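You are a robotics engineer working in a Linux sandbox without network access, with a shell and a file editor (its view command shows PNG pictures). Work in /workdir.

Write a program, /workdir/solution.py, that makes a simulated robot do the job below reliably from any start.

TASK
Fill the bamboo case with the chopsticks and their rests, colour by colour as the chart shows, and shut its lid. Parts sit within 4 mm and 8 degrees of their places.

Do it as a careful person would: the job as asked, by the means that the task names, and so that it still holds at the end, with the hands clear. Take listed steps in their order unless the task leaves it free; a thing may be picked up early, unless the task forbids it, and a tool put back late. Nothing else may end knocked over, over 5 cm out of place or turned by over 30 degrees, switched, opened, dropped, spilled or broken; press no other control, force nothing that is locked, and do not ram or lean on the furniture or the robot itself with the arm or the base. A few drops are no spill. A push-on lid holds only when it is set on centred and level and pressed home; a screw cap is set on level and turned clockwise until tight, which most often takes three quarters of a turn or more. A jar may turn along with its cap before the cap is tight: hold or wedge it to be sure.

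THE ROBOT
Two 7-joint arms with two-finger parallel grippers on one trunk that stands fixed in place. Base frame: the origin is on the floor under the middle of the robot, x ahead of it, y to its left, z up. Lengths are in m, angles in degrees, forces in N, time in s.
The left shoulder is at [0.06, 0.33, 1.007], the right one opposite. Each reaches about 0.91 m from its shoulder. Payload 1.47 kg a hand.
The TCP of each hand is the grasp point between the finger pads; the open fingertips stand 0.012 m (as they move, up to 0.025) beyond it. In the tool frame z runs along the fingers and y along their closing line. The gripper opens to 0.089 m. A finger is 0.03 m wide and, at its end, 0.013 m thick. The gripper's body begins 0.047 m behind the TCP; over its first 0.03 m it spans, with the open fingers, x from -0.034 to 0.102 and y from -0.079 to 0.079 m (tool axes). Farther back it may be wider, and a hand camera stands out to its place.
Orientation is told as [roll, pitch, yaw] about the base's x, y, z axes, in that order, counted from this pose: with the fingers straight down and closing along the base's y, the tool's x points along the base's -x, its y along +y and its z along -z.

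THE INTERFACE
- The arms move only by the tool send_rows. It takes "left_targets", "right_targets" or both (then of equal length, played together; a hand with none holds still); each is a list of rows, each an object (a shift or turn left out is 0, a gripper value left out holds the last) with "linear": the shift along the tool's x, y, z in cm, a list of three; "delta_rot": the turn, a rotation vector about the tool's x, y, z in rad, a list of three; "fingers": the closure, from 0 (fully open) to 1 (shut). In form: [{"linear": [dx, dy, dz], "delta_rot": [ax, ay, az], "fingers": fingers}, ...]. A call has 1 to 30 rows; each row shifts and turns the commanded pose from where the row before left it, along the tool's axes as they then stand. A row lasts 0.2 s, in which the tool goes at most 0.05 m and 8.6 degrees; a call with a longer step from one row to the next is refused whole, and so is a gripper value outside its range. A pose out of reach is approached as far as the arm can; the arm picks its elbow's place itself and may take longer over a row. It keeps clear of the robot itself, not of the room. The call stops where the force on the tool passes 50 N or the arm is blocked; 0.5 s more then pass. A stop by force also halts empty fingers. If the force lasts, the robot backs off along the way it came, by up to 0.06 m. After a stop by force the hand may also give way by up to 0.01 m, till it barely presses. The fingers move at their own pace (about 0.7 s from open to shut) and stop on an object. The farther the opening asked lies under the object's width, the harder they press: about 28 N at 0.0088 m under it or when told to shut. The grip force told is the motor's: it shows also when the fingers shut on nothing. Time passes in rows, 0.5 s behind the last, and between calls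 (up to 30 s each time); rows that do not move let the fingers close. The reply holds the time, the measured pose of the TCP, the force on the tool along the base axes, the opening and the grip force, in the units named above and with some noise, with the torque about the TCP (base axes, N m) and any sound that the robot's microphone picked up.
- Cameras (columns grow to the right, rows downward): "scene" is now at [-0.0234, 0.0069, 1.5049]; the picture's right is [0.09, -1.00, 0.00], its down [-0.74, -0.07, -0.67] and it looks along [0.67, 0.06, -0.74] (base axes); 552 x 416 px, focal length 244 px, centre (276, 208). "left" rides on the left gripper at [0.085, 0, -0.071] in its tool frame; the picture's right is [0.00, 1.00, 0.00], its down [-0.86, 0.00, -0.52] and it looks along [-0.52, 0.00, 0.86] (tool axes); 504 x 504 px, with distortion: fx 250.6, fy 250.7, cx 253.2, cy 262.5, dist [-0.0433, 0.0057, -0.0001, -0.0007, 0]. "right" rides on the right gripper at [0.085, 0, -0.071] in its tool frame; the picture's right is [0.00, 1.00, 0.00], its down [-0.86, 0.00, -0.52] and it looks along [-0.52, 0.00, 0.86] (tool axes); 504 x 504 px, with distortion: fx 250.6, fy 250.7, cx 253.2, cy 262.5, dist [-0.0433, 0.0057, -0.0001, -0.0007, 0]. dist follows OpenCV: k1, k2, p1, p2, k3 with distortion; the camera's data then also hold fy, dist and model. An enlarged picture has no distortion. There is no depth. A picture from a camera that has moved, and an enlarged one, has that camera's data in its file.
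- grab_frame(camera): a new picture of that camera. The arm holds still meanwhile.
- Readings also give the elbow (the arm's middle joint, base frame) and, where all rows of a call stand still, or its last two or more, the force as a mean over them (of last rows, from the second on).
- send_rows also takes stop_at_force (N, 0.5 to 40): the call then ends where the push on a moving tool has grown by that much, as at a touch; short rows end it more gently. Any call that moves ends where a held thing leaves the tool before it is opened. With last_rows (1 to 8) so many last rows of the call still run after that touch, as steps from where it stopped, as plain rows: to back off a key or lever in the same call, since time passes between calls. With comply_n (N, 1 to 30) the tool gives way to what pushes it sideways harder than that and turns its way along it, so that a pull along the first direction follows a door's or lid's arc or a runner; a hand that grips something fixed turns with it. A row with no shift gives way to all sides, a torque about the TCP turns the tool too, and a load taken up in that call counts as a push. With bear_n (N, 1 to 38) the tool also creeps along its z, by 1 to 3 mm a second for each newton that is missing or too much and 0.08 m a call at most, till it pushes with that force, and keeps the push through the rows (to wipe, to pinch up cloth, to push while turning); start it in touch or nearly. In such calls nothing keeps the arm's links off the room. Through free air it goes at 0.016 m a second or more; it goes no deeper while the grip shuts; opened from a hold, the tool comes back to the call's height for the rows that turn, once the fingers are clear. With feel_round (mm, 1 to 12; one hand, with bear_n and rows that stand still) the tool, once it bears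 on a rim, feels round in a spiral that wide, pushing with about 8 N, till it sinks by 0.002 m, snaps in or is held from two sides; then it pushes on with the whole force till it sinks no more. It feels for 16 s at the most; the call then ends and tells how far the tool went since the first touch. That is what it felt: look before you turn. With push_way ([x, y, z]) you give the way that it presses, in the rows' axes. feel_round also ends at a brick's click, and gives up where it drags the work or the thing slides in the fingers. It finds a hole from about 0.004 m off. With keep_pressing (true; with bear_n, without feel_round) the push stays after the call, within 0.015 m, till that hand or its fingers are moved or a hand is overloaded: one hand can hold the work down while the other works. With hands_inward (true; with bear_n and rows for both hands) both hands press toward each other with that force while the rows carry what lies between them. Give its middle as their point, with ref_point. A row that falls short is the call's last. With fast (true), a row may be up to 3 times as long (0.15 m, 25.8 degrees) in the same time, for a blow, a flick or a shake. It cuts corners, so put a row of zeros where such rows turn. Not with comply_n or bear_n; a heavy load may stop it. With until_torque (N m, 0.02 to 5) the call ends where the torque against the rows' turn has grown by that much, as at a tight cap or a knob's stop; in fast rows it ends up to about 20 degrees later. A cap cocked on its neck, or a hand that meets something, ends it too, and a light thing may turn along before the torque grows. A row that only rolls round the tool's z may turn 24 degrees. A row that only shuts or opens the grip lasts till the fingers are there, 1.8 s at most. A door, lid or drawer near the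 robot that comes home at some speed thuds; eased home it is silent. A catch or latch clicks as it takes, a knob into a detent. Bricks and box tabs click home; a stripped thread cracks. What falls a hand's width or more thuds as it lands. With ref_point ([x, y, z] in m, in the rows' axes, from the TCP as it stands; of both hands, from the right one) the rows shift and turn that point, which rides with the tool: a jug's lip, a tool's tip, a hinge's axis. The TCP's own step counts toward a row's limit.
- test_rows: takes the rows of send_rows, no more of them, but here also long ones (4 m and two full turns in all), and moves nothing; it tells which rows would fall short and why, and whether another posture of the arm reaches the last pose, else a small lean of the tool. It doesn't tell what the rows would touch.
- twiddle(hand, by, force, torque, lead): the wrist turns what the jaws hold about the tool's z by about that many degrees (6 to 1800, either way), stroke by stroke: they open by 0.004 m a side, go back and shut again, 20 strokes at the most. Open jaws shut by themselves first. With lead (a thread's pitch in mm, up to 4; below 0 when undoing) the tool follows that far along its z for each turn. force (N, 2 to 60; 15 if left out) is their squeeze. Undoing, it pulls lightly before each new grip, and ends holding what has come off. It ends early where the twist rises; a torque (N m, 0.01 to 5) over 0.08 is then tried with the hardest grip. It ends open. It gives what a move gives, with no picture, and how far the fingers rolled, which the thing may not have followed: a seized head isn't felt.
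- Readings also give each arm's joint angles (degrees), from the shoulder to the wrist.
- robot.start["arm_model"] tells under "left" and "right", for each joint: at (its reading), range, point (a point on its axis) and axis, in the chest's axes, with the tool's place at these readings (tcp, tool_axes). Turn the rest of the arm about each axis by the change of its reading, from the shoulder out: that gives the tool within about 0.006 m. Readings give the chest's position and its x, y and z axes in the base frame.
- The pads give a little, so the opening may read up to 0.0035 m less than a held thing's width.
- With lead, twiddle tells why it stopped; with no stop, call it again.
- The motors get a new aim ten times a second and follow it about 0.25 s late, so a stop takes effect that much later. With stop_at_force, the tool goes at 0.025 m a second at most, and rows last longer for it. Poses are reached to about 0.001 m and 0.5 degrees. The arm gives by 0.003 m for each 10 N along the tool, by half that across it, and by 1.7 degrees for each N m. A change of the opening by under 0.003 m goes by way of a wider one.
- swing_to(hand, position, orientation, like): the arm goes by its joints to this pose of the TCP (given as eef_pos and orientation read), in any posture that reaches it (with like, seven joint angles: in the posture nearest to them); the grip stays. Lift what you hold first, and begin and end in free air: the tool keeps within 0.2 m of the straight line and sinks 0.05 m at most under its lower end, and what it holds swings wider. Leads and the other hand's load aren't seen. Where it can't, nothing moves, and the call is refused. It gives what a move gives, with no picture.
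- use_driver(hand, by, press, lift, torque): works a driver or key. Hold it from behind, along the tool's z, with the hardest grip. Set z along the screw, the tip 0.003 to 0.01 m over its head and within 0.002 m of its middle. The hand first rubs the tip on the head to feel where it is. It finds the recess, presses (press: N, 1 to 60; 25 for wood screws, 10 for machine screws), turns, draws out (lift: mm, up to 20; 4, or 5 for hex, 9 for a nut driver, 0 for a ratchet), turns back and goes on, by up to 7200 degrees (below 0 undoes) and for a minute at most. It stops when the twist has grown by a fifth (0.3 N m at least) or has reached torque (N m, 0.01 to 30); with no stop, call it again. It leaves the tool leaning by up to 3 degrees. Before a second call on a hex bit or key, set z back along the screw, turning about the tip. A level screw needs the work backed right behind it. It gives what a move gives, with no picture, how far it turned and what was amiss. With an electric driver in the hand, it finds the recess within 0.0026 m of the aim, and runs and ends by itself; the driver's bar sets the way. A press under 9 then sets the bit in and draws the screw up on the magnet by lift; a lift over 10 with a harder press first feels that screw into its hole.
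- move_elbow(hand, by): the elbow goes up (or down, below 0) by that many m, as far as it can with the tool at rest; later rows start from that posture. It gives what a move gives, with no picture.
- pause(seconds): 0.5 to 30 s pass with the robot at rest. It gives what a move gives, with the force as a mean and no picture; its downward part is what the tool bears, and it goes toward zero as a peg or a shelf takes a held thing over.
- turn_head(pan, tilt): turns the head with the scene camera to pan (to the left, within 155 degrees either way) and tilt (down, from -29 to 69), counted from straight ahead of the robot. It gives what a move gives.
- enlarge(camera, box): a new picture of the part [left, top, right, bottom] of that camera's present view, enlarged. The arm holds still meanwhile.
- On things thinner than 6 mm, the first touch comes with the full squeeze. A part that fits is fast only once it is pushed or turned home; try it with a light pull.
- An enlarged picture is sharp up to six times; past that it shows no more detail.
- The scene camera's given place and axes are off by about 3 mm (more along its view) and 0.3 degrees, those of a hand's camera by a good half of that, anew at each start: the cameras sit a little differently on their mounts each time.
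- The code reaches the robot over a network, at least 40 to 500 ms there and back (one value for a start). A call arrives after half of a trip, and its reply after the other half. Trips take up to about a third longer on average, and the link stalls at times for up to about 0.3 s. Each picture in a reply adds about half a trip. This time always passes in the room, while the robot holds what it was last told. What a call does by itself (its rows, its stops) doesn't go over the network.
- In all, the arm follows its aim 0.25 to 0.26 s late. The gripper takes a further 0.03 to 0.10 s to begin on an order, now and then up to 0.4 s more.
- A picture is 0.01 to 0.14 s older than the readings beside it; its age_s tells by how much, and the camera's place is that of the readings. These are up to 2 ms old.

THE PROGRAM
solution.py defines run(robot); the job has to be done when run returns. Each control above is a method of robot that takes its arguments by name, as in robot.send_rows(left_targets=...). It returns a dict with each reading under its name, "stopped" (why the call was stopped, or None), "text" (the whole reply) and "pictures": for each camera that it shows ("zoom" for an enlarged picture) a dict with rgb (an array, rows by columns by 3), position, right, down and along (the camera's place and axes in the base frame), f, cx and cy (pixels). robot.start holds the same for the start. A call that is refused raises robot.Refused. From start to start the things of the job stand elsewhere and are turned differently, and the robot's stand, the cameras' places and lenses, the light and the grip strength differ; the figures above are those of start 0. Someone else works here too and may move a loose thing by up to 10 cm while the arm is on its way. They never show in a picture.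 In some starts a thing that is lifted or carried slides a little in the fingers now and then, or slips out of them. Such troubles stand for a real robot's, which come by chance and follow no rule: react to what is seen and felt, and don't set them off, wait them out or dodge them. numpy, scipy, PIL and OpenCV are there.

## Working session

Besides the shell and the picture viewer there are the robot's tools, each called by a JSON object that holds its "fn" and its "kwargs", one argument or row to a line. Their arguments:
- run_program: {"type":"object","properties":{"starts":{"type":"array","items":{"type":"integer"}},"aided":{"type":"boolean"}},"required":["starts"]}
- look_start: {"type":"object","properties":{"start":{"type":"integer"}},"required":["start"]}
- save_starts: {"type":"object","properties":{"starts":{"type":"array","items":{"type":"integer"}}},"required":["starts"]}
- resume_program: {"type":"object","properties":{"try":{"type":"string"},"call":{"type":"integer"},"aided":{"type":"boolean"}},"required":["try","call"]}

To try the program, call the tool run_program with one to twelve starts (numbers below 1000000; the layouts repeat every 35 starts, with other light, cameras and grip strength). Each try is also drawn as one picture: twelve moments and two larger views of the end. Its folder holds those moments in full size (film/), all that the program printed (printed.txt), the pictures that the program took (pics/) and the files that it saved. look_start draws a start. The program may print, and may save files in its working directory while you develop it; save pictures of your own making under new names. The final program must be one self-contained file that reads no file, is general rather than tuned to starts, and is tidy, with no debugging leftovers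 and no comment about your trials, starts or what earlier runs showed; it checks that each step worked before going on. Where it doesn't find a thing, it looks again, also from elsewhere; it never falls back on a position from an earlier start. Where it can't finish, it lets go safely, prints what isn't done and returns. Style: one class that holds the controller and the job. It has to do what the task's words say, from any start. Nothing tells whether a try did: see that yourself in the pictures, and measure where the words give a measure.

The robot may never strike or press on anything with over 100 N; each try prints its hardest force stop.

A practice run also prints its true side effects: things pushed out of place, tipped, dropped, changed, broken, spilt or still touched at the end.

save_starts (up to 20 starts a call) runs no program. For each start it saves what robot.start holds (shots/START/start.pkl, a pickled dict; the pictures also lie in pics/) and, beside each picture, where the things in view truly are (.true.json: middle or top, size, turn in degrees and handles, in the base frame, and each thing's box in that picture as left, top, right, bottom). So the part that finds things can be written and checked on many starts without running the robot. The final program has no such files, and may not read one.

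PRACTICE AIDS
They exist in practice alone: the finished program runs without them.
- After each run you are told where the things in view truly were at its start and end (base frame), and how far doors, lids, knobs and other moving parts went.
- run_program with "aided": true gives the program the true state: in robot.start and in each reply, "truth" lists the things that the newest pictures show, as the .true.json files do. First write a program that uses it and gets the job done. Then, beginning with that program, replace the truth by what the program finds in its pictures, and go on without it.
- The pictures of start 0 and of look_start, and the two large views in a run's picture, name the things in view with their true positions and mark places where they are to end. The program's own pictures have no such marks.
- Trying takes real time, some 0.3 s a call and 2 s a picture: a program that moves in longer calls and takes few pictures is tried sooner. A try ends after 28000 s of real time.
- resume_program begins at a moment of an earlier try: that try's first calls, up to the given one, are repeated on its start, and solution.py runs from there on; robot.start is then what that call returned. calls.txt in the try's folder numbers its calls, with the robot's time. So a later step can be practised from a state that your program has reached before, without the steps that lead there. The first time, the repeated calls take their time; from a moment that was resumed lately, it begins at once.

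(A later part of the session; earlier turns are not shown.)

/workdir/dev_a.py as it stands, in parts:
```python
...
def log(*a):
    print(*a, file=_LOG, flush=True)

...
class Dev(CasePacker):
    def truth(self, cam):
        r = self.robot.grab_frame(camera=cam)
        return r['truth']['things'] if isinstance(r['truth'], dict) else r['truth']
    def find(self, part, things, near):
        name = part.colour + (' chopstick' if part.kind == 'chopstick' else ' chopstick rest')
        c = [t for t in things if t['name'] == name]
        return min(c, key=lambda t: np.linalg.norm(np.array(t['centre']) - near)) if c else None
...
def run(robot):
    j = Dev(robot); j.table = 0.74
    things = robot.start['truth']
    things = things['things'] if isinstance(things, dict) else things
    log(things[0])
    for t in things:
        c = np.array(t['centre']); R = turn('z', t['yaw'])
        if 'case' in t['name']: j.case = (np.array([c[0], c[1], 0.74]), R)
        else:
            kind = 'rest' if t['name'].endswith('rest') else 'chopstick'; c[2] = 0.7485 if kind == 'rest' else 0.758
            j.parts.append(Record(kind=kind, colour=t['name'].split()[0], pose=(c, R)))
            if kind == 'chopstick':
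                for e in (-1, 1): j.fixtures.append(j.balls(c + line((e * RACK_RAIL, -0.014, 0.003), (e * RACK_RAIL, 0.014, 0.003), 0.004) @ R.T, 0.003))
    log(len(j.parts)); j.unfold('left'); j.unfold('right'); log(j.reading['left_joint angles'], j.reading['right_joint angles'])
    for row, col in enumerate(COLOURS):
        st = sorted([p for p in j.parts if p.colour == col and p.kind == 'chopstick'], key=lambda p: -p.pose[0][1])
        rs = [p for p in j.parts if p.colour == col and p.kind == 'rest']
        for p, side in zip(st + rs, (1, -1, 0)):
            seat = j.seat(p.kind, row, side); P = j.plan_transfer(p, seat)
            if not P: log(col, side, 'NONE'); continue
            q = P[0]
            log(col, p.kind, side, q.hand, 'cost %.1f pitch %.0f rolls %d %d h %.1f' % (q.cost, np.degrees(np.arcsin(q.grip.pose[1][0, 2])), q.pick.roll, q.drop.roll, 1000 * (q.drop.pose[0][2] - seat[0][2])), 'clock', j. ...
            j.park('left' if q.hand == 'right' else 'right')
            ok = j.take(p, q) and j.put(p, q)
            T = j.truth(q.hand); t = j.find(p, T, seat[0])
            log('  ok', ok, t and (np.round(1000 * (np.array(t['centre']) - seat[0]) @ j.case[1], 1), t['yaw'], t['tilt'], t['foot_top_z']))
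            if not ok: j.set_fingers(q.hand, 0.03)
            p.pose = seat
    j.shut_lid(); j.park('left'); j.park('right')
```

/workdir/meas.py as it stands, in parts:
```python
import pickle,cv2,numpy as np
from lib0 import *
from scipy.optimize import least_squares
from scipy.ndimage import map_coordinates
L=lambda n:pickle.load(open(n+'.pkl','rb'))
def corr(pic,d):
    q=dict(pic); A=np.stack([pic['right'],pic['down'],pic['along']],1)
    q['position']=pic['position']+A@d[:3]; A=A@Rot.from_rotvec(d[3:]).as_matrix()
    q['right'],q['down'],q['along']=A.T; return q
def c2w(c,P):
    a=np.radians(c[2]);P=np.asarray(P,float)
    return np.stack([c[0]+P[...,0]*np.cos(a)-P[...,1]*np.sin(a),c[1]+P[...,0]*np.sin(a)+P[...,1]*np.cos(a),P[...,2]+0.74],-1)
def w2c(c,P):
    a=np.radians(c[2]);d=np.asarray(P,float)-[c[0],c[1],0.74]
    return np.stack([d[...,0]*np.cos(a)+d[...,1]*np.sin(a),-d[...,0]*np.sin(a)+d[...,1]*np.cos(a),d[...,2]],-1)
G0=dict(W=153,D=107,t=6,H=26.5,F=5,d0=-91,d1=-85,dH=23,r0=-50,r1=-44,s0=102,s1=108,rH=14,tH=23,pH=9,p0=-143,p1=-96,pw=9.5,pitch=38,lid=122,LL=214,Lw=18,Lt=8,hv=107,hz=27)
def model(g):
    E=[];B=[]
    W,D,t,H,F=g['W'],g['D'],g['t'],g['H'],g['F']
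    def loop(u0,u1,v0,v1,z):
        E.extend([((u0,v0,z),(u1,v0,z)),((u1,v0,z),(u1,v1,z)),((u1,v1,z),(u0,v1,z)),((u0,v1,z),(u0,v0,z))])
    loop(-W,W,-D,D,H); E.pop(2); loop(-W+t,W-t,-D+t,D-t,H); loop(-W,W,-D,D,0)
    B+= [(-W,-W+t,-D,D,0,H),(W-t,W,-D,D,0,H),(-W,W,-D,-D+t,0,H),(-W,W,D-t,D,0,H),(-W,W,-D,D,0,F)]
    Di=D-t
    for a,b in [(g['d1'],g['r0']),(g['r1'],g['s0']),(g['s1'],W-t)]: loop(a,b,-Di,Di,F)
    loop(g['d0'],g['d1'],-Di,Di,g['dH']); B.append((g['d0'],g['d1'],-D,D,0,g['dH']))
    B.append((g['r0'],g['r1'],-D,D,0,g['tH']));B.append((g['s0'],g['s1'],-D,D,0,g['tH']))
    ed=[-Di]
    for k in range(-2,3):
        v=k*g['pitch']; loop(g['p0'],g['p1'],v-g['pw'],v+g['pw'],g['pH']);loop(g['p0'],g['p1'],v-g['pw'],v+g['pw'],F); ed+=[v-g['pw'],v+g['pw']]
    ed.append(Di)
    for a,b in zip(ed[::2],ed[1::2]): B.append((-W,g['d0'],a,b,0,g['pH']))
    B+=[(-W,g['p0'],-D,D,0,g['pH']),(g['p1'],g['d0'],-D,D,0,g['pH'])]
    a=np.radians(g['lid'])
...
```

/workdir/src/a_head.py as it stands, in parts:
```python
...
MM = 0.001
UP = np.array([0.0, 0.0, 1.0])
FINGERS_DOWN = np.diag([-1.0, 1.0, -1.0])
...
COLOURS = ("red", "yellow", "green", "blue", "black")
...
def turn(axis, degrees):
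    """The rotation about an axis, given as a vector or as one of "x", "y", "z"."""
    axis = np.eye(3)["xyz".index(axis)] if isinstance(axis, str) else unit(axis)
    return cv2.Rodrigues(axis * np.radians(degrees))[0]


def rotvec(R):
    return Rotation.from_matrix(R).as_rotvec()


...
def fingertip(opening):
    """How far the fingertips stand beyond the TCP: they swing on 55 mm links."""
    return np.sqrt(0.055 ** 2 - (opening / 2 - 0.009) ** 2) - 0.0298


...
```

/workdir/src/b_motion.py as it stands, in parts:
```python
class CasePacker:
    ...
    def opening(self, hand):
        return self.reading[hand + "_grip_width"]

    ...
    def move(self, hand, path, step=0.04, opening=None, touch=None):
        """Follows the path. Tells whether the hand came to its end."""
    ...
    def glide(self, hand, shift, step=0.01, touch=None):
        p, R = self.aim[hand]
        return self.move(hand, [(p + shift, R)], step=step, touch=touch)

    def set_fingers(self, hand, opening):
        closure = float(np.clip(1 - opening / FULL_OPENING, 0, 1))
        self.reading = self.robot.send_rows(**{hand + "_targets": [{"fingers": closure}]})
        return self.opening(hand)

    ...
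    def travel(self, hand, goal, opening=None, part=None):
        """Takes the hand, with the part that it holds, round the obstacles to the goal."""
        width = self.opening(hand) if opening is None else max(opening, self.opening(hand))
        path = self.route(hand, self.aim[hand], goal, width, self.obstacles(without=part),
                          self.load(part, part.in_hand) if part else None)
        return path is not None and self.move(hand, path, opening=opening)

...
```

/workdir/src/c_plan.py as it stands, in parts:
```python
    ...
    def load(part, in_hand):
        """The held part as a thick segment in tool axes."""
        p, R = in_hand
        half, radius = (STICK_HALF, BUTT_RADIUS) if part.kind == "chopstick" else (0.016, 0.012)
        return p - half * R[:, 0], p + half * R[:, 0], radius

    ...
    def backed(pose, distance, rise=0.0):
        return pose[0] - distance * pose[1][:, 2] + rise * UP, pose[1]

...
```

```bash
cd /workdir; L=runs/013_start3/log.txt; grep -v creep $L | grep -v -e 'at grip' -e gripped | cut -c1-150 | tail -n +3; grep -A14 -m3 'chopstick' $L | grep creep | cut -c1-100
```

```text
[-23.9, -24.9, -13.5, 126.7, -5.7, 77.7, -35.1] [12.0, -34.0, -39.8, 125.9, -21.3, 82.2, -19.3]
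red chopstick 1 left cost 1.2 pitch 0 rolls 0 14 h 1.0 clock 12.2
  lifted 0.0061 [0.5, 1.1, -0.4]
  held: true-exp (case axes) [-0.3 -0.2  0.2] yaw -90.0 -90.0 tilt 14 [0.782, 0.791]
  at drop [ 0.1 -0.4  1.2] None [-0.2, 0.7, 0.1] 0.0061
  opened 0.01 [0.3, -1.0, -0.2] []
  ok True (array([0.5, 2. , 0. ]), -90.0, 0, [0.754, 0.761])
red chopstick -1 right cost 2.6 pitch 0 rolls 0 28 h 2.5 clock 41.2
  lifted 0.006 [-0.8, 0.3, 0.1]
  held: true-exp (case axes) [ 1.2 -0.2  0.1] yaw -90.0 -89.9 tilt 28 [0.783, 0.793]
  at drop [0.8 0.9 0.5] None [-0.1, 0.4, 0.2] 0.006
  opened 0.0102 [-0.2, -0.1, -0.7] []
  ok True (array([0.5, 1. , 0. ]), -90.0, 45, [0.753, 0.763])
red rest 0 left cost 6.8 pitch 0 rolls 0 8 h 1.1 clock 78.4
  lifted 0.016 [0.3, -0.1, -0.5]
  held: true-exp (case axes) [ 0.4 -0.1  0.4] yaw -90.0 -90.0 tilt 8 [0.775, 0.794]
  at drop [-0.5  0.6  0.3] None [-0.2, 0.1, -0.8] 0.016
  opened 0.0189 [0.6, 0.1, 0.3] []
  ok True (array([-0.2,  0. , -1. ]), -90.0, 0, [0.745, 0.762])
yellow chopstick 1 left cost 0.5 pitch 0 rolls 0 0 h 1.0 clock 111.1
  lifted 0.0059 [-0.2, -0.1, 0.2]
  held: true-exp (case axes) [-0.2  0.9  0.7] yaw -90.0 -89.8 tilt 0 [0.784, 0.791]
  at drop [0.2 0.3 1.4] None [1.7, -0.5, 2.7] 0.0059
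  opened 0.0099 [-0.4, -0.3, 0.8] []
  ok True (array([0.5, 1. , 0. ]), -90.0, 0, [0.754, 0.761])
yellow chopstick -1 right cost 2.6 pitch 0 rolls 0 28 h 2.5 clock 137.3
  lifted 0.0 [0.2, 0.9, 0.3]
  ok False (array([ 0.5, 17. ,  0. ]), -90.0, 0, [0.754, 0.761])
yellow rest 0 left cost 0.0 pitch 0 rolls 0 0 h 0.0 clock 161.9
  lifted 0.0158 [-0.1, -0.4, -1.2]
  held: true-exp (case axes) [-0.1  0.8  0.4] yaw -90.0 -90.0 tilt 0 [0.774, 0.791]
  at drop [0.2 0.1 0.1] None [0.1, 0.0, -0.1] 0.0158
  opened 0.0196 [-0.3, -0.7, 0.4] []
  ok True (array([-0.2,  1. , -1. ]), -90.0, 0, [0.745, 0.762])
green chopstick 1 left cost 0.5 pitch 0 rolls 0 0 h 1.0 clock 190.3
  lifted 0.0061 [0.6, 0.5, 0.1]
  held: true-exp (case axes) [-0.   0.1 -0.2] yaw -89.0 -89.7 tilt 0 [0.784, 0.791]
  at drop [0.5 0.  1.2] stopped in row 2 (left hand): the force on the tool changed by as much as was asked; the commanded pose now lies on the row's 
  opened 0.0101 [0.6, -0.1, -0.6] []
  ok True (array([0.5, 1. , 0. ]), -90.0, 0, [0.754, 0.761])
green chopstick -1 right cost 2.7 pitch 0 rolls 0 28 h 2.5 clock 215.7
  lifted 0.0 [0.2, 0.7, 0.0]
  ok False (array([ 0.5, 17. ,  0. ]), -90.0, 0, [0.754, 0.761])
green rest 0 left cost 0.0 pitch 0 rolls 0 0 h 0.0 clock 239.8
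  lifted 0.0161 [0.4, 0.8, -0.4]
  held: true-exp (case axes) [ 0.2  0.8 -0.2] yaw -90.0 -90.5 tilt 0 [0.776, 0.793]
  at drop [ 0.8 -0.  -0.1] None [0.4, 0.0, -0.2] 0.0161
  opened 0.019 [-0.8, 0.3, 0.1] []
  ok True (array([-0.2,  1. , -1. ]), -90.0, 0, [0.745, 0.762])
blue chopstick 1 left cost 0.5 pitch 0 rolls 0 0 h 1.0 clock 276.1
  lifted 0.0061 [0.4, -0.6, -1.0]
  held: true-exp (case axes) [-0.1 -0.3 -0.3] yaw -90.0 -90.1 tilt 0 [0.784, 0.791]
  at drop [ 0.7 -0.3  3.7] stopped in row 2 (left hand): the force on the tool changed by as much as was asked; the commanded pose now lies on the row
  opened 0.0101 [-0.5, -1.3, 0.0] []
  ok True (array([ 0.5, -0. ,  3. ]), -89.0, 2, [0.753, 0.768])
blue chopstick -1 right cost 2.8 pitch 0 rolls 0 21 h 4.0 clock 301.6
  lifted 0.0059 [0.4, 0.0, -0.6]
  held: true-exp (case axes) [ 0.5 -0.8 -0.8] yaw -90.0 -90.0 tilt 20 [0.785, 0.794]
  at drop [-0.3 -0.2  1. ] stopped in row 2 (right hand): the force on the tool changed by as much as was asked; the commanded pose now lies on the ro
  opened 0.0099 [-0.9, 0.3, 0.1] []
  ok True (array([0.5, 1. , 3. ]), -89.0, 2, [0.753, 0.768])
blue rest 0 left cost 0.1 pitch 0 rolls 0 0 h 0.0 clock 340.6
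  lifted 0.016 [0.4, -0.2, 0.8]
  held: true-exp (case axes) [ 0.1  0.9 -1.7] yaw -90.0 -90.0 tilt 0 [0.772, 0.789]
  at drop [1.1 0.3 1.9] stopped in row 2 (left hand): the force on the tool changed by as much as was asked; the commanded pose now lies on the row's 
  opened 0.0191 [0.6, -0.2, 0.2] []
  ok True (array([-0.2,  2. , -1. ]), -90.0, 0, [0.745, 0.762])
black chopstick 1 left cost 0.5 pitch 0 rolls 0 0 h 1.0 clock 371.7
  lifted 0.006 [-0.5, 0.2, 1.0]
  held: true-exp (case axes) [-0.  -0.2  0.5] yaw -90.0 -89.7 tilt 0 [0.784, 0.791]
  at drop [0.7 0.1 2.3] stopped in row 2 (left hand): the force on the tool changed by as much as was asked; the commanded pose now lies on the row's 
  opened 0.01 [0.2, -0.2, 0.0] []
  ok True (array([0.5, 1. , 3. ]), -89.0, 2, [0.753, 0.768])
black chopstick -1 right cost 7.3 pitch 0 rolls -10 7 h 7.0 clock 396.9
  lifted 0.0063 [-0.2, -0.5, -1.1]
  held: true-exp (case axes) [-0.4  0.4  0.3] yaw -90.0 -89.8 tilt 16 [0.789, 0.799]
  at drop [ 0.4  0.1 -0.9] None [0.0, -0.5, 0.0] 0.0063
  opened 0.0096 [1.3, 1.9, 2.0] []
  ok True (array([-0.5,  2. ,  3. ]), -90.0, 2, [0.753, 0.768])
black rest 0 left cost 0.1 pitch 0 rolls 0 0 h 0.0 clock 436.5
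  lifted 0.016 [0.5, 0.3, -0.2]
  held: true-exp (case axes) [-0.6  0.6 -0.2] yaw -90.0 -90.0 tilt 0 [0.776, 0.793]
  at drop [ 0.1 -0.2  0.3] None [0.3, -0.5, 0.4] 0.016
  opened 0.0192 [-0.7, 0.7, -0.9] []
  ok True (array([-0.2, -1. , -1. ]), -90.0, 0, [0.745, 0.762])
lid namespace(hand='left', side=-1, facing=1, radius=0.18, slant=-25, skew=0, last_skew=30, cost=0.8125)
  in None [-0.2, 0.6, 0.2]
  arc 104 [ 0.4  0.1 -1.9] None [0.5, 0.5, 0.0] 0.0169 0.0163 []
  arc 85 [ 0.7 -1.3  0. ] None [0.2, -0.6, -0.1] 0.0147 0.0146 []
  arc 65 [ 0.5  0.2 -0.5] None [0.2, 0.3, 0.3] 0.019 0.0182 []
  arc 46 [ 0.   0.7 -2.1] None [-1.1, 0.7, -1.0] 0.0251 0.0248 []
  arc 26 [ 0.7  1.7 -0.9] None [0.5, 2.0, -2.2] 0.0405 0.0397 []
  arc 7 [-0.5  0.1 -1.7] None [0.1, 1.1, -0.8] 0.042 0.0415 []
  out [-0.1  0.1 -1.6] None [-0.2, 0.6, -0.2] []
  out [-0.1 -0.7 -1.7] None [-0.4, 0.8, 0.5] []
  out [ 1.  -0.  -1.4] None [-0.4, 1.0, 0.5] []
  out [ 0.5 -0.1 -1.4] None [0.6, 0.7, -1.5] ['heard: thud']
  out [ 0.3 -1.  -0.9] None [0.6, 0.1, -0.3] []
  out [ 0.7 -1.1 -1.4] None [0.6, 0.5, 0.5] []
  out [ 1.1 -0.2 -1. ] None [-0.4, -0.8, 0.2] []
  off []
    creep 0.024 [ 0.  -0.4 -0.7] [-0.1  0.  -0.1] [-0.5, -0.2, 0.1]
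    creep 0.012 [ 0.5  0.  -0.4] [-0.1 -0.1 -0.1] [0.7, -0.1, -0.3]
    creep 0.005 [ 0.2  0.9 -0.4] [0.3 0.1 0.2] [-0.7, 0.1, -0.2]
    creep 0.0 [0.8 0.1 0.4] [-0.2 -0.1  0.2] [0.1, 0.0, 0.0]
    creep 0.02 [ 1.7  0.5 -1.9] [-0.03 -0.2   0.02] [0.6, 0.0, -0.1]
    creep 0.012 [-0.2  0.1  0.5] [-0.23  0.3   0.02] [-0.6, -0.3, 0.8]
    creep 0.007 [-0.2 -0.2 -0.7] [ 0.47 -0.1   0.02] [-0.5, -0.7, -0.3]
    creep 0.003 [-0.4  0.   0.1] [-0.03 -0.2   0.02] [0.2, -0.6, 0.4]
    creep 0.0 [ 0.1 -0.4  1.2] [-0.13  0.3   0.02] [-0.2, 0.7, 0.1]
    creep 0.024 [ 0.3 -0.6 -0.9] [-0.1  0.  -0.1] [0.2, 0.6, -0.7]
    creep 0.012 [-0.1  0.8 -1. ] [-0.1  0.  -0.1] [0.5, -0.3, 0.6]
    creep 0.005 [ 1.  -0.6  1. ] [-0.  -0.1 -0.1] [-0.4, -1.0, 0.7]
    creep 0.0 [-0.8  0.6 -0.1] [0.3 0.1 0.3] [0.1, 1.0, 0.0]
    creep 0.02 [ 0.1 -1.3 -1. ] [0.03 0.1  0.08] [-0.4, 0.0, -0.3]
    creep 0.012 [-0.3 -0.1 -0.4] [-0.07  0.1   0.08] [0.0, 1.7, -0.5]
    creep 0.007 [0.2 0.1 0.1] [ 0.03 -0.3   0.08] [-0.7, 0.0, -0.4]
    creep 0.003 [-0.2 -0.4 -0.6] [-0.07  0.1  -0.32] [0.0, 0.6, -1.1]
    creep 0.0 [0.8 0.9 0.5] [-0.07  0.1   0.18] [-0.1, 0.4, 0.2]
    creep 0.024 [ 0.3 -1.5 -2.5] [ 0.   0.1 -0.2] [-0.6, 0.6, -1.3]
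    creep 0.012 [0.3 0.5 1.1] [-0.   0.1  0.3] [0.2, -0.1, -0.6]
    creep 0.005 [-0.5  0.1 -1.1] [ 0.   0.1 -0.2] [-0.3, 1.0, 0.5]
    creep 0.0 [ 0.9  0.7 -0.5] [ 0.  -0.1  0.1] [-0.7, 0.4, -0.3]
    creep 0.02 [ 0.1 -0.9 -0.9] [-0.  -0.   0.2] [-0.2, 0.4, 0.7]
    creep 0.012 [-0.2  0.3 -2.5] [ 0.   0.  -0.3] [-0.6, 0.3, -0.9]
    creep 0.007 [0.1 0.5 0.1] [-0.  -0.   0.2] [0.0, -0.3, 0.3]
    creep 0.003 [ 0.6 -0.5  0.1] [-0.  -0.   0.2] [0.6, -0.5, -0.6]
    creep 0.0 [0.2 0.3 1.4] [-0.2 -0.2  0. ] [1.7, -0.5, 2.7]
```

```bash
cd /workdir; L=runs/013_start3/log.txt; grep -e 'chopstick' -e 'at grip' -e gripped -e lifted $L | grep -A3 chopstick | cut -c1-100 | paste - - - - - | sed 's/  */ /g' | cut -c1-210; grep -i -n -e thud -e heard runs/013_start3/calls.txt | head; head -c 700 runs/013_start3/calls.txt; ls runs/013_start3/film
```

```text
red chopstick 1 left cost 1.2 pitch 0 rolls 0 14 h 1.0 clock 12.2	 at grip [0.8 0.1 0.4] None [0.1, 0.0, 0.0] 0.0156	 gripped 0.0061 of 0.0060 27.4 [0.4, 0.3, 0.4]	 lifted 0.0061 [0.5, 1.1, -0.4]	red chopstick 
 at grip [-0.8 0.6 -0.1] None [0.1, 1.0, 0.0] 0.0166	 gripped 0.006 of 0.0060 26.9 [-0.8, 0.6, 0.6]	 lifted 0.006 [-0.8, 0.3, 0.1]	--	yellow chopstick 1 left cost 0.5 pitch 0 rolls 0 0 h 1.0 clock 111.1
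 at grip [ 0.9 0.7 -0.5] None [-0.7, 0.4, -0.3] 0.0162	 gripped 0.0059 of 0.0060 27.1 [-0.5, 0.6, 0.1]	 lifted 0.0059 [-0.2, -0.1, 0.2]	yellow chopstick -1 right cost 2.6 pitch 0 rolls 0 28 h 2.5 clock 137.3	 a
 gripped 0.006 of 0.0060 27.0 [0.4, -0.4, 0.3]	 lifted 0.0 [0.2, 0.9, 0.3]	--	green chopstick 1 left cost 0.5 pitch 0 rolls 0 0 h 1.0 clock 190.3	 at grip [0.6 0.3 0.9] None [0.6, 0.0, -0.6] 0.0165
 gripped 0.0061 of 0.0060 27.1 [-0.2, -1.0, 0.3]	 lifted 0.0061 [0.6, 0.5, 0.1]	green chopstick -1 right cost 2.7 pitch 0 rolls 0 28 h 2.5 clock 215.7	 at grip [ 0.4 -1. 9.9] stopped in row 2 (right hand): the 
 lifted 0.0 [0.2, 0.7, 0.0]	--	blue chopstick 1 left cost 0.5 pitch 0 rolls 0 0 h 1.0 clock 276.1	 at grip [-0.9 -0.1 -0.3] None [0.4, -1.0, 0.0] 0.0162	 gripped 0.0061 of 0.0060 26.9 [-0.8, -0.9, -0.1]
 lifted 0.0061 [0.4, -0.6, -1.0]	blue chopstick -1 right cost 2.8 pitch 0 rolls 0 21 h 4.0 clock 301.6	 at grip [-0.1 1.3 -0.8] None [-1.3, 0.9, -0.1] 0.016	 gripped 0.0059 of 0.0060 26.7 [-0.7, 0.1, -0.1]	 lif
--	black chopstick 1 left cost 0.5 pitch 0 rolls 0 0 h 1.0 clock 371.7	 at grip [-0.4 0. 0.4] None [-0.2, 1.0, 0.1] 0.0162	 gripped 0.006 of 0.0060 27.4 [0.4, -0.6, -0.1]	 lifted 0.006 [-0.5, 0.2, 1.0]
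black chopstick -1 right cost 7.3 pitch 0 rolls -10 7 h 7.0 clock 396.9	 at grip [ 0. 0.3 -2.1] None [-0.4, -0.9, 0.6] 0.0162	 gripped 0.0063 of 0.0060 26.4 [-0.4, -0.2, 1.3]	 lifted 0.0063 [-0.2, -0.5, -1.1]	
1 6.0 s send_rows
2 12.2 s send_rows
3 19.6 s send_rows
4 21.0 s send_rows
5 22.0 s send_rows
6 23.1 s send_rows
7 24.1 s send_rows
8 25.1 s send_rows
9 26.5 s send_rows
10 27.9 s send_rows
11 33.1 s send_rows
12 33.2 s grab_frame
13 34.2 s send_rows
14 35.2 s send_rows
15 36.2 s send_rows
16 37.2 s send_rows
17 38.2 s send_rows
18 39.6 s send_rows
19 41.2 s send_rows
20 41.3 s grab_frame
21 50.8 s send_rows
22 56.8 s send_rows
23 58.2 s send_rows
24 59.2 s send_rows
25 60.2 s send_rows
26 61.2 s send_rows
27 62.2 s send_rows
28 63.6 s send_rows
29 64.8 s send_rows
30 70.3 s send_rows
31 70.4 s grab_frame
32 71.4 s send_rows
33 72.4 s send_rows
34 73.4 s send_rows
35 74.4 s send_rows
36 75.400_0s.png
01_25s.png
02_57s.png
03_85s.png
04_110s.png
05_137s.png
06_177s.png
07_226s.png
08_282s.png
09_351s.png
10_443s.png
11_509s.png
```

View /workdir/runs/013_start3/film.png

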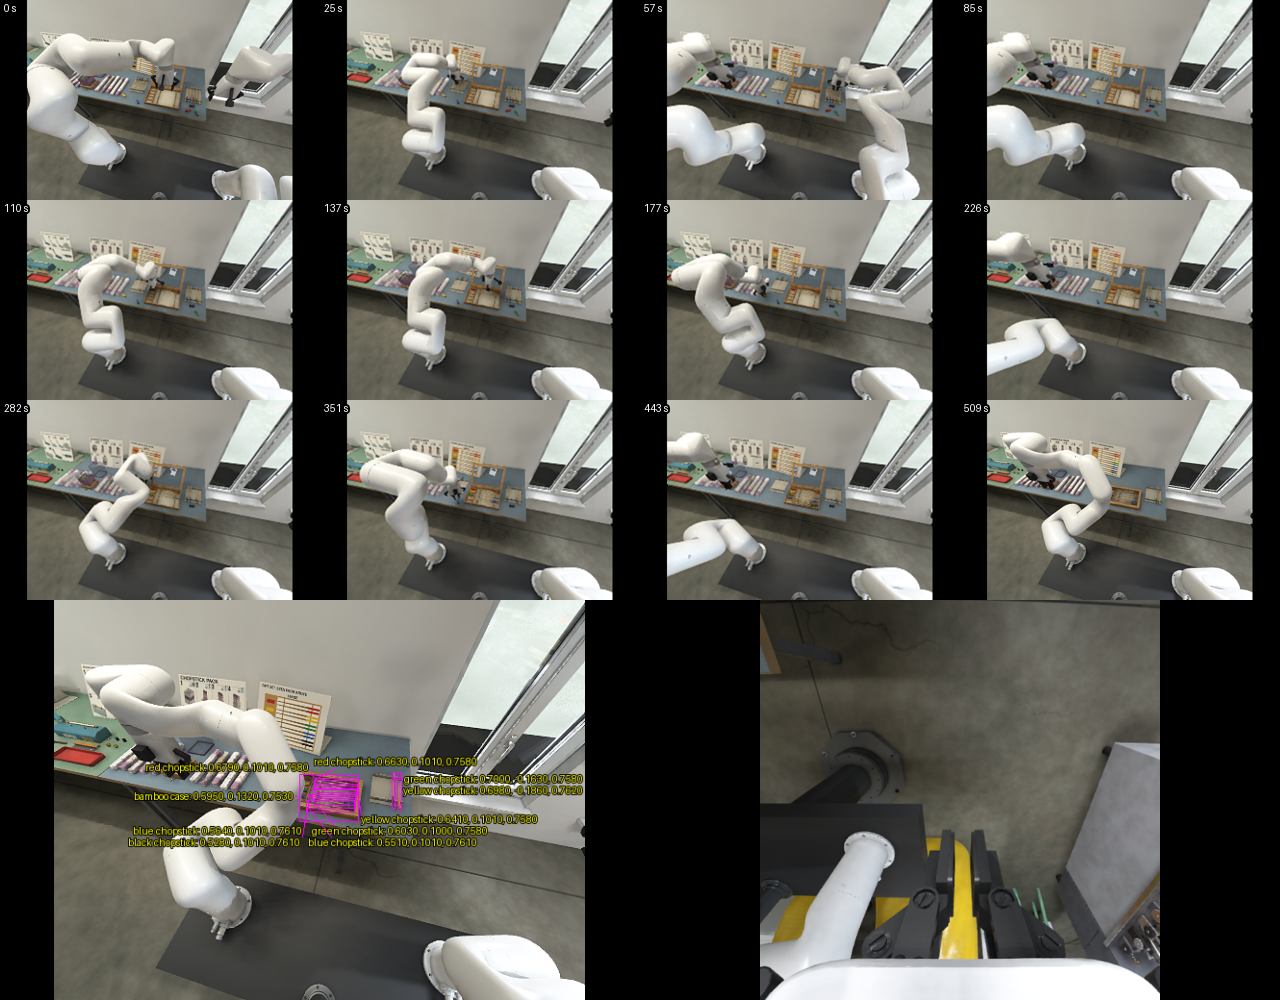

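```bash
cd /workdir; python - <<'EOF'
s=open('dev_a.py').read()
head=s[:s.index("    for row, col in enumerate(COLOURS):")]
open('dev_head.py','w').write(head)
open('dev_b.py','w').write(head+'''    import pickle
    t0 = time.time(); hand = 'left'
    st = sorted([p for p in j.parts if p.kind == 'chopstick' and p.pose[0][1] > 0.2], key=lambda p: p.pose[0][1])
    R = turn('z', 180) @ FINGERS_DOWN
    j.travel(hand, (st[2].pose[0] + [0, 0, 0.09], R), opening=0.016)
    # servo test
    data = []
    for name, d in (('x', (1, 0, 0, 0)), ('y', (0, 1, 0, 0)), ('z', (0, 0, 1, 0)), ('yaw', (0, 0, 0, 1))):
        for sg in [1] * 6 + [-1] * 8 + [1] * 2:
            p, S = j.aim[hand]; goal = (p + sg * 0.0004 * np.array(d[:3]), turn('z', sg * 0.15 * d[3]) @ S)
            rows = j.rows(j.aim[hand], [goal], 1, 10); j.aim[hand] = goal
            j.reading = robot.send_rows(left_targets=rows)
            q, T = j.pose(hand)
            data.append((name, sg, goal, (q, T), j.reading['left_joint angles']))
            log(name, sg, np.round(1000 * (q - goal[0]), 1), np.round(np.degrees(rotvec(T @ goal[1].T)), 2), j.reading['left_joint angles'])
    for k in range(3):
        j.reading = robot.pause(seconds=1.0); q, T = j.pose(hand); log('pause', np.round(1000 * (q - goal[0]), 1))
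    pickle.dump(data, open('servo.pkl', 'wb')); log('real', time.time() - t0)
    for k, (depth, under) in enumerate([(d, u) for u in (1, 0.003) for d in (5, 4, 3, 2, 1.2)] + [(4, 1)] * 5):
        part = st[k % 5]; t = j.find(part, j.truth(hand), part.pose[0]) if k >= 5 else None
        c = part.pose[0] if t is None else np.array(t['centre'])
        if t and (abs(t['yaw']) > 1 or c[2] > 0.7595): log('skip', t); continue
        pose = (c + [0, 0, fingertip(0.006) - depth * MM], R)
        j.move(hand, [j.backed(j.aim[hand], 0, 0.0), j.backed(pose, 0.03)], opening=0.016); j.move(hand, [pose], step=0.01)
        e = j.pose(hand)[0] - pose[0]
        w0 = j.set_fingers(hand, 0.0 if under == 1 else 0.006 - under); f = j.reading['left_finger_force']
        j.glide(hand, 0.012 * UP, step=0.006); w1 = j.opening(hand)
        j.glide(hand, 0.03 * UP, step=0.02); w2 = j.opening(hand)
        j.glide(hand, -0.041 * UP, step=0.01); w3 = j.opening(hand)
        j.set_fingers(hand, 0.012); j.glide(hand, 0.05 * UP, step=0.02)
        log('depth', depth, 'true depth %.1f' % (depth - 1000 * e[2]), 'force', f, w0, w1, w2, w3)
    log('real', time.time() - t0)
''')
EOF
cat src/a_head.py src/b_motion.py src/c_plan.py src/d_act.py src/e_lid.py dev_b.py > solution.py
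```

```text
(no output)
```

{"fn": "run_program", "kwargs": {
  "starts": [20],
  "aided": true
}}

```text
start 20: the program ran to its end; ended at 240 s after 200 calls; force stops 0; side effects: none; picture: runs/014_start20/film.png
truly, at the start (base frame, m): bamboo case middle [0.552, 0.069, 0.753], turned -88.0 degrees; red chopstick rest middle [0.398, -0.112, 0.748], turned 33.0 degrees; red chopstick middle [0.6, 0.383, 0.758], turned 0.0 degrees; red chopstick middle [0.6, -0.185, 0.758], turned 180.0 degrees; yellow chopstick rest middle [0.415, 0.437, 0.748], turned -41.0 degrees; yellow chopstick middle [0.6, 0.327, 0.758], turned 0.0 degrees; yellow chopstick middle [0.6, -0.241, 0.758], turned 180.0 degrees; green chopstick rest middle [0.401, -0.187, 0.748], turned 82.0 degrees; green chopstick middle [0.6, 0.411, 0.758], turned 0.0 degrees; green chopstick middle [0.6, -0.213, 0.758], turned 180.0 degrees; blue chopstick rest middle [0.387, 0.186, 0.748], turned 6.0 degrees; blue chopstick middle [0.6, 0.299, 0.758], turned 0.0 degrees; blue chopstick middle [0.6, -0.157, 0.758], turned 180.0 degrees; black chopstick rest middle [0.451, -0.2, 0.748], turned -72.0 degrees; black chopstick middle [0.6, 0.355, 0.758], turned 0.0 degrees; black chopstick middle [0.6, -0.129, 0.758], turned 180.0 degrees
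truly, at the end (base frame, m): bamboo case middle [0.552, 0.069, 0.753], turned -88.0 degrees; red chopstick rest middle [0.398, -0.112, 0.748], turned 33.0 degrees; red chopstick middle [0.601, 0.384, 0.758], turned 0.0 degrees; red chopstick middle [0.6, -0.185, 0.758], turned 180.0 degrees; yellow chopstick rest middle [0.415, 0.437, 0.748], turned -41.0 degrees; yellow chopstick middle [0.599, 0.328, 0.758], turned 0.0 degrees; yellow chopstick middle [0.6, -0.241, 0.758], turned 180.0 degrees; green chopstick rest middle [0.401, -0.187, 0.748], turned 82.0 degrees; green chopstick middle [0.603, 0.412, 0.758], turned 0.0 degrees; green chopstick middle [0.6, -0.213, 0.758], turned 180.0 degrees; blue chopstick rest middle [0.387, 0.186, 0.748], turned 6.0 degrees; blue chopstick middle [0.599, 0.299, 0.758], turned 0.0 degrees; blue chopstick middle [0.6, -0.157, 0.758], turned 180.0 degrees; black chopstick rest middle [0.451, -0.2, 0.748], turned -72.0 degrees; black chopstick middle [0.599, 0.356, 0.758], turned 0.0 degrees; black chopstick middle [0.6, -0.129, 0.758], turned 180.0 degrees
```

```bash
cd /workdir; cat runs/014_start20/log.txt | tail -n +4 | sed 's/  */ /g' | cut -c1-130
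```

```text
x 1 [-0.2 0.8 -0.5] [0. 0. 0.] [0.9, 21.4, -4.0, 109.6, 2.0, 49.1, -4.1]
x 1 [-0.7 0.6 -0.4] [0. 0. 0.] [0.9, 21.4, -4.0, 109.6, 2.0, 49.1, -4.1]
x 1 [ 0. 1.1 -0.3] [0. 0. 0.] [0.9, 21.6, -4.0, 109.4, 2.0, 49.2, -4.1]
x 1 [-0.7 1. -0.1] [0. 0. 0.] [0.9, 21.5, -4.0, 109.5, 2.0, 49.1, -4.1]
x 1 [-0.3 0.7 -0.3] [0. 0. 0.] [0.9, 21.7, -4.0, 109.2, 2.0, 49.2, -4.1]
x 1 [-0.7 0.7 -0.2] [0. 0. 0.] [0.9, 21.7, -4.0, 109.2, 2.0, 49.2, -4.1]
x -1 [-0.3 0.7 -0.2] [0. 0. 0.] [0.9, 21.7, -4.0, 109.2, 2.0, 49.2, -4.1]
x -1 [-0.7 0.8 0. ] [0. 0. 0.] [0.9, 21.5, -4.0, 109.5, 2.0, 49.1, -4.1]
x -1 [-0.3 0.9 -0.1] [0. 0. 0.] [0.9, 21.5, -4.0, 109.5, 2.0, 49.1, -4.1]
x -1 [ 0.1 0.9 -0.1] [0. 0. 0.] [0.9, 21.5, -4.0, 109.5, 2.0, 49.1, -4.1]
x -1 [ 0.5 0.9 -0.1] [0. 0. 0.] [0.9, 21.5, -4.0, 109.5, 2.0, 49.1, -4.1]
x -1 [0. 0.7 0.1] [0. 0. 0.] [0.9, 21.3, -4.0, 109.8, 2.0, 49.0, -4.1]
x -1 [ 0.3 0.7 -0.1] [0. 0. 0.] [0.9, 21.3, -4.0, 109.7, 2.0, 49.0, -4.1]
x -1 [-0.6 1.6 -0.2] [0. 0. 0.] [0.9, 21.1, -4.0, 110.0, 2.0, 48.9, -4.2]
x 1 [ 0.2 0.5 -0.1] [0. 0. 0.] [0.9, 21.3, -4.0, 109.7, 2.0, 49.1, -4.1]
x 1 [-0.2 0.6 0.1] [0. 0. 0.] [0.9, 21.3, -4.0, 109.7, 2.0, 49.1, -4.1]
y 1 [-0.2 0.2 0.1] [0. 0. 0.] [0.9, 21.3, -4.0, 109.7, 2.0, 49.1, -4.1]
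y 1 [-0.2 1. 0.1] [0. 0. 0.] [0.8, 21.3, -4.0, 109.7, 2.0, 49.1, -4.2]
y 1 [-0.2 0.5 0.1] [0. 0. 0.] [0.8, 21.3, -4.0, 109.7, 2.0, 49.1, -4.2]
y 1 [-0.2 0.1 0.1] [0. 0. 0.] [0.8, 21.3, -4.0, 109.7, 2.0, 49.1, -4.2]
y 1 [-0.2 -0.3 0.1] [0. 0. 0.] [0.8, 21.3, -4.0, 109.7, 2.0, 49.1, -4.2]
y 1 [-0.4 0.4 0. ] [0. 0. 0.] [0.8, 21.3, -4.1, 109.7, 2.0, 49.1, -4.3]
y -1 [-0.4 0.7 0. ] [0. 0. 0.] [0.8, 21.3, -4.1, 109.7, 2.0, 49.1, -4.3]
y -1 [-0.1 -0. 0.2] [0. 0. 0.] [0.8, 21.3, -4.0, 109.7, 2.0, 49.1, -4.2]
y -1 [-0.1 0.5 0.1] [0. 0. 0.] [0.8, 21.3, -4.0, 109.7, 2.0, 49.1, -4.2]
y -1 [-0.1 1. 0.2] [0. 0. 0.] [0.8, 21.3, -4.0, 109.7, 2.0, 49.1, -4.2]
y -1 [-0.1 1.4 0.2] [0. 0. 0.] [0.8, 21.3, -4.0, 109.7, 2.0, 49.1, -4.2]
y -1 [-0.2 0.4 0.1] [0. 0. 0.] [0.9, 21.3, -4.0, 109.7, 2.0, 49.1, -4.1]
y -1 [-0.2 0.9 0. ] [0. 0. 0.] [0.9, 21.3, -4.0, 109.7, 2.0, 49.1, -4.1]
y -1 [-0.2 1.3 0.1] [0. 0. 0.] [0.9, 21.3, -4.0, 109.7, 2.0, 49.1, -4.1]
y 1 [-0.2 0.9 0.1] [0. 0. 0.] [0.9, 21.3, -4.0, 109.7, 2.0, 49.1, -4.1]
y 1 [-0.2 0.5 0.1] [0. 0. 0.] [0.9, 21.3, -4.0, 109.7, 2.0, 49.1, -4.1]
z 1 [-0.2 0.5 -0.3] [0. 0. 0.] [0.9, 21.3, -4.0, 109.7, 2.0, 49.1, -4.1]
z 1 [0.9 1. 0.3] [0. 0. 0.] [0.9, 21.4, -4.0, 109.4, 2.0, 49.3, -4.1]
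z 1 [ 1. 1. -0.1] [0. 0. 0.] [0.9, 21.4, -4.0, 109.4, 2.0, 49.3, -4.1]
z 1 [ 1. 0.9 -0.4] [0. 0. 0.] [0.9, 21.4, -4.0, 109.4, 2.0, 49.3, -4.1]
z 1 [0.8 1. 0.2] [0. 0. 0.] [0.9, 21.3, -4.0, 109.4, 2.0, 49.4, -4.1]
z 1 [ 0.8 1. -0.3] [0. 0. 0.] [0.9, 21.3, -4.0, 109.4, 2.0, 49.4, -4.1]
z -1 [0.7 1. 0.1] [0. 0. 0.] [0.9, 21.3, -4.0, 109.4, 2.0, 49.4, -4.1]
z -1 [ 0.7 0.9 -0.7] [0. 0. 0.] [0.9, 21.4, -4.0, 109.4, 2.0, 49.3, -4.1]
z -1 [-0.1 0.6 0. ] [0. 0. 0.] [0.9, 21.2, -4.0, 109.7, 2.0, 49.2, -4.1]
z -1 [-0.2 0.6 0.2] [0. 0. 0.] [0.9, 21.2, -4.0, 109.7, 2.0, 49.2, -4.1]
z -1 [-0.2 -0.3 -0.5] [0. 0. 0.] [1.0, 21.3, -4.0, 109.7, 1.9, 49.0, -4.0]
z -1 [-0.2 -0.2 0. ] [0. 0. 0.] [1.0, 21.3, -4.0, 109.7, 2.0, 49.0, -4.0]
z -1 [-0.3 0.7 -0.6] [0. 0. 0.] [0.9, 21.4, -4.0, 109.8, 2.0, 48.9, -4.1]
z -1 [-0.3 0.6 -0.1] [0. 0. 0.] [0.9, 21.4, -4.0, 109.8, 2.0, 48.9, -4.1]
z 1 [-0.3 0.6 -0.5] [0. 0. 0.] [0.9, 21.4, -4.0, 109.8, 2.0, 48.9, -4.1]
z 1 [-0.2 0.8 0. ] [0. 0. 0.] [0.9, 21.3, -4.0, 109.8, 2.0, 49.0, -4.1]
yaw 1 [-0.2 0.7 -0.1] [ 0. 0. -0.15] [0.9, 21.3, -4.0, 109.7, 2.0, 49.0, -4.1]
yaw 1 [-0.2 0.8 -0.1] [ 0. 0. -0.3] [0.9, 21.3, -4.0, 109.7, 2.0, 49.0, -4.1]
yaw 1 [-0.3 0.8 -0.1] [0. 0. 0.05] [1.0, 21.3, -4.1, 109.7, 2.0, 49.0, -3.6]
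yaw 1 [-0.3 0.7 -0.1] [ 0. 0. -0.1] [1.0, 21.3, -4.1, 109.7, 2.0, 49.0, -3.6]
yaw 1 [-0.2 0.7 -0.1] [ 0. 0. -0.25] [1.0, 21.3, -4.1, 109.7, 2.0, 49.0, -3.6]
yaw 1 [-0.3 0.8 -0.1] [0. 0. 0.1] [1.1, 21.3, -4.1, 109.7, 2.0, 49.0, -3.1]
yaw -1 [-0.2 0.7 -0.1] [0. 0. 0.25] [1.1, 21.3, -4.1, 109.7, 2.0, 49.0, -3.1]
yaw -1 [ 0.6 1. -0.3] [ 0. 0. -0.1] [1.0, 21.5, -4.0, 109.5, 2.0, 49.1, -3.6]
yaw -1 [ 0.6 1.1 -0.1] [0. 0. 0.05] [1.0, 21.5, -4.1, 109.5, 2.0, 49.1, -3.6]
yaw -1 [-0.4 0.7 0. ] [0. 0. 0.2] [1.0, 21.3, -4.1, 109.8, 2.0, 49.0, -3.6]
yaw -1 [-0.5 0.7 -0.1] [ 0. 0. -0.15] [0.9, 21.3, -4.0, 109.8, 2.0, 49.0, -4.1]
yaw -1 [-0.5 0.7 0. ] [ 0. 0. -0.] [0.9, 21.3, -4.0, 109.8, 2.0, 49.0, -4.1]
yaw -1 [-0.5 0.8 0. ] [0. 0. 0.15] [0.9, 21.3, -4.0, 109.8, 2.0, 49.0, -4.1]
yaw -1 [-0.5 0.7 0. ] [0. 0. 0.3] [0.9, 21.3, -4.0, 109.8, 2.0, 49.0, -4.1]
yaw 1 [-0.5 0.7 0. ] [0. 0. 0.15] [0.9, 21.3, -4.0, 109.8, 2.0, 49.0, -4.1]
yaw 1 [-0.5 0.7 0. ] [ 0. 0. -0.] [0.9, 21.3, -4.0, 109.8, 2.0, 49.0, -4.1]
pause [-0.5 0.7 -0.1]
pause [-0.5 0.7 -0.1]
pause [-0.5 0.7 -0.1]
real 49.16613698005676
depth 5 true depth 5.7 force 25.0 0.0061 0.0061 0.0061 0.0061
depth 4 true depth 3.7 force 25.5 0.0059 0.0059 0.0059 0.0059
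depth 3 true depth 3.5 force 25.7 0.0059 0.0059 0.0059 0.0059
depth 2 true depth 1.8 force 25.7 0.0062 0.0062 0.0062 0.0062
depth 1.2 true depth 1.6 force 24.9 0.0056 0.0056 0.0056 0.0056
depth 5 true depth 5.5 force 24.9 0.0062 0.0062 0.0062 0.0062
depth 4 true depth 4.2 force 25.1 0.0061 0.0061 0.0061 0.0061
depth 3 true depth 2.9 force 24.9 0.0058 0.0058 0.0058 0.0058
depth 2 true depth 2.0 force 20.4 0.0 0.004 0.004 0.004
depth 1.2 true depth 0.2 force 0.1 0.0029 0.0029 0.0029 0.0029
depth 4 true depth 4.3 force 24.4 0.0062 0.0062 0.0062 0.0062
depth 4 true depth 2.6 force 25.1 0.006 0.006 0.006 0.006
depth 4 true depth 3.5 force 25.4 0.0057 0.0057 0.0057 0.0057
depth 4 true depth 3.1 force 25.2 0.0059 0.0059 0.0059 0.0059
depth 4 true depth 3.1 force 25.0 0.0062 0.0062 0.0062 0.0062
real 171.6364562511444
```

```bash
cd /workdir; python -c "
import pickle,numpy as np
np.set_printoptions(suppress=True,linewidth=200)
D=pickle.load(open('runs/014_start20/servo.pkl','rb'))
last=None
for n,sg,g,q,J in D:
    a=np.round(q[0]*1000,1)
    if last is None or abs(a-last).max()>0.35: print(n,sg,np.round(g[0]*1000,2),a)
    last=a
s=pickle.load(open('shots/20/start.pkl','rb')); print(s['left_eef_pos'],s['left_orientation']); print(s['arm_model']['left'])
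"; grep creep runs/013_start3/log.txt | wc -l
```

```text
x 1 [600.4 355.  848. ] [600.2 355.8 847.5]
x 1 [601.2 355.  848. ] [601.2 356.1 847.7]
x 1 [602. 355. 848.] [601.7 355.7 847.7]
x -1 [601.6 355.  848. ] [600.9 355.8 848. ]
x -1 [600. 355. 848.] [600.  355.7 848.1]
x -1 [599.2 355.  848. ] [598.6 356.6 847.8]
x 1 [599.6 355.  848. ] [599.8 355.5 847.9]
y 1 [600.  355.8 848. ] [599.8 356.8 848.1]
y 1 [600.  357.4 848. ] [599.6 357.8 848. ]
y -1 [600.  356.6 848. ] [599.9 356.6 848.2]
y -1 [600. 355. 848.] [599.8 355.4 848.1]
z 1 [600.  355.  848.8] [600.9 356.  849.1]
z 1 [600. 355. 850.] [600.8 356.  850.2]
z -1 [600.  355.  849.6] [600.7 355.9 848.9]
z -1 [600.  355.  849.2] [599.9 355.6 849.2]
z -1 [600.  355.  848.4] [599.8 354.7 847.9]
z -1 [600.  355.  847.6] [599.7 355.7 847. ]
z 1 [600. 355. 848.] [599.8 355.8 848. ]
yaw -1 [600. 355. 848.] [600.6 356.  847.7]
yaw -1 [600. 355. 848.] [599.6 355.7 848. ]
[0.4425, 0.1358, 1.0194] [0.0, 0.0, 0.0]
{'at': [40.49, -9.68, -12.61, 118.46, -2.22, 71.01, -151.23], 'range': [[-175.0, 175.0], [-116.0, 118.0], [-175.0, 175.0], [-3.0, 181.0], [-175.0, 175.0], [-95.0, 178.0], [-175.0, 175.0]], 'point': [[0.06, 0.33, 0.0], [0.06, 0.33, 0.0], [0.0225, 0.362, 0.2888], [0.0684, 0.3379, 0.2974], [0.3758, 0.1725, 0.2592], [0.3758, 0.1725, 0.2592], [0.4424, 0.1359, 0.1622]], 'axis': [[0.0, 0.0, -1.0], [0.6494, 0.7605, 0.0], [0.1279, -0.1092, -0.9858], [0.47, 0.8819, -0.0367], [-0.8287, 0.4553, 0.3255], [0.4815, 0.8765, 0.0], [0.0001, 0.0, 1.0]], 'slides': [False, False, False, False, False, False, False], 'tcp': [0.4423, 0.1359, 0.0124], 'tool_axes': [[-1.0, 0.0002, 0.0001], [0.0002, 1.0, 0.0], [-0.0001, 0.0, -1.0]]}
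117
```

```bash
cd /workdir; python - <<'EOF'
head=open('dev_head.py').read()
open('dev_b.py','w').write(head+'''    import pickle
    t0 = time.time(); hand = 'left'
    st = sorted([p for p in j.parts if p.kind == 'chopstick' and p.pose[0][1] > 0.2], key=lambda p: p.pose[0][1])
    R = turn('z', 180) @ FINGERS_DOWN
    j.travel(hand, (st[2].pose[0] + [0, 0, 0.09], R), opening=0.016)
    for mode in ({'comply_n': 30}, {'fast': True}, {'until_torque': 4}, {'ref_point': [0, 0, 0.02]}):
      log(mode)
      for name, d in (('x', (1, 0, 0, 0)), ('y', (0, 1, 0, 0)), ('z', (0, 0, 1, 0)), ('yaw', (0, 0, 0, 1))):
        o = []
        for sg in [1] * 4 + [-1] * 4:
            p, S = j.aim[hand]; goal = (p + sg * 0.0003 * np.array(d[:3]), turn('z', sg * 0.15 * d[3]) @ S)
            rows = j.rows(j.aim[hand], [goal], 1, 10)
            try: j.reading = robot.send_rows(left_targets=rows, **mode)
            except robot.Refused as e: log('refused', e); break
            j.aim[hand] = goal
            q, T = j.pose(hand)
            o.append('%s/%.2f' % (','.join('%.1f' % v for v in 1000 * (q - goal[0])), np.degrees(rotvec(T @ goal[1].T))[2]))
        log(name, ' '.join(o))
      log(j.reading['text'][:200], j.reading['clock'])
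''')
EOF
cat src/a_head.py src/b_motion.py src/c_plan.py src/d_act.py src/e_lid.py dev_b.py > solution.py
```

```text
(no output)
```

{"fn": "run_program", "kwargs": {
  "starts": [20],
  "aided": true
}}

```text
start 20: the program ran to its end; ended at 120 s after 131 calls; force stops 0; side effects: none; picture: runs/015_start20/film.png
truly, at the start (base frame, m): bamboo case middle [0.552, 0.069, 0.753], turned -88.0 degrees; red chopstick rest middle [0.398, -0.112, 0.748], turned 33.0 degrees; red chopstick middle [0.6, 0.383, 0.758], turned 0.0 degrees; red chopstick middle [0.6, -0.185, 0.758], turned 180.0 degrees; yellow chopstick rest middle [0.415, 0.437, 0.748], turned -41.0 degrees; yellow chopstick middle [0.6, 0.327, 0.758], turned 0.0 degrees; yellow chopstick middle [0.6, -0.241, 0.758], turned 180.0 degrees; green chopstick rest middle [0.401, -0.187, 0.748], turned 82.0 degrees; green chopstick middle [0.6, 0.411, 0.758], turned 0.0 degrees; green chopstick middle [0.6, -0.213, 0.758], turned 180.0 degrees; blue chopstick rest middle [0.387, 0.186, 0.748], turned 6.0 degrees; blue chopstick middle [0.6, 0.299, 0.758], turned 0.0 degrees; blue chopstick middle [0.6, -0.157, 0.758], turned 180.0 degrees; black chopstick rest middle [0.451, -0.2, 0.748], turned -72.0 degrees; black chopstick middle [0.6, 0.355, 0.758], turned 0.0 degrees; black chopstick middle [0.6, -0.129, 0.758], turned 180.0 degrees
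truly, at the end (base frame, m): bamboo case middle [0.552, 0.069, 0.753], turned -88.0 degrees; red chopstick rest middle [0.398, -0.112, 0.748], turned 33.0 degrees; red chopstick middle [0.6, 0.383, 0.758], turned 0.0 degrees; red chopstick middle [0.6, -0.185, 0.758], turned 180.0 degrees; yellow chopstick rest middle [0.415, 0.437, 0.748], turned -41.0 degrees; yellow chopstick middle [0.6, 0.327, 0.758], turned 0.0 degrees; yellow chopstick middle [0.6, -0.241, 0.758], turned 180.0 degrees; green chopstick rest middle [0.401, -0.187, 0.748], turned 82.0 degrees; green chopstick middle [0.6, 0.411, 0.758], turned 0.0 degrees; green chopstick middle [0.6, -0.213, 0.758], turned 180.0 degrees; blue chopstick rest middle [0.387, 0.186, 0.748], turned 6.0 degrees; blue chopstick middle [0.6, 0.299, 0.758], turned 0.0 degrees; blue chopstick middle [0.6, -0.157, 0.758], turned 180.0 degrees; black chopstick rest middle [0.451, -0.2, 0.748], turned -72.0 degrees; black chopstick middle [0.6, 0.355, 0.758], turned 0.0 degrees; black chopstick middle [0.6, -0.129, 0.758], turned 180.0 degrees
```

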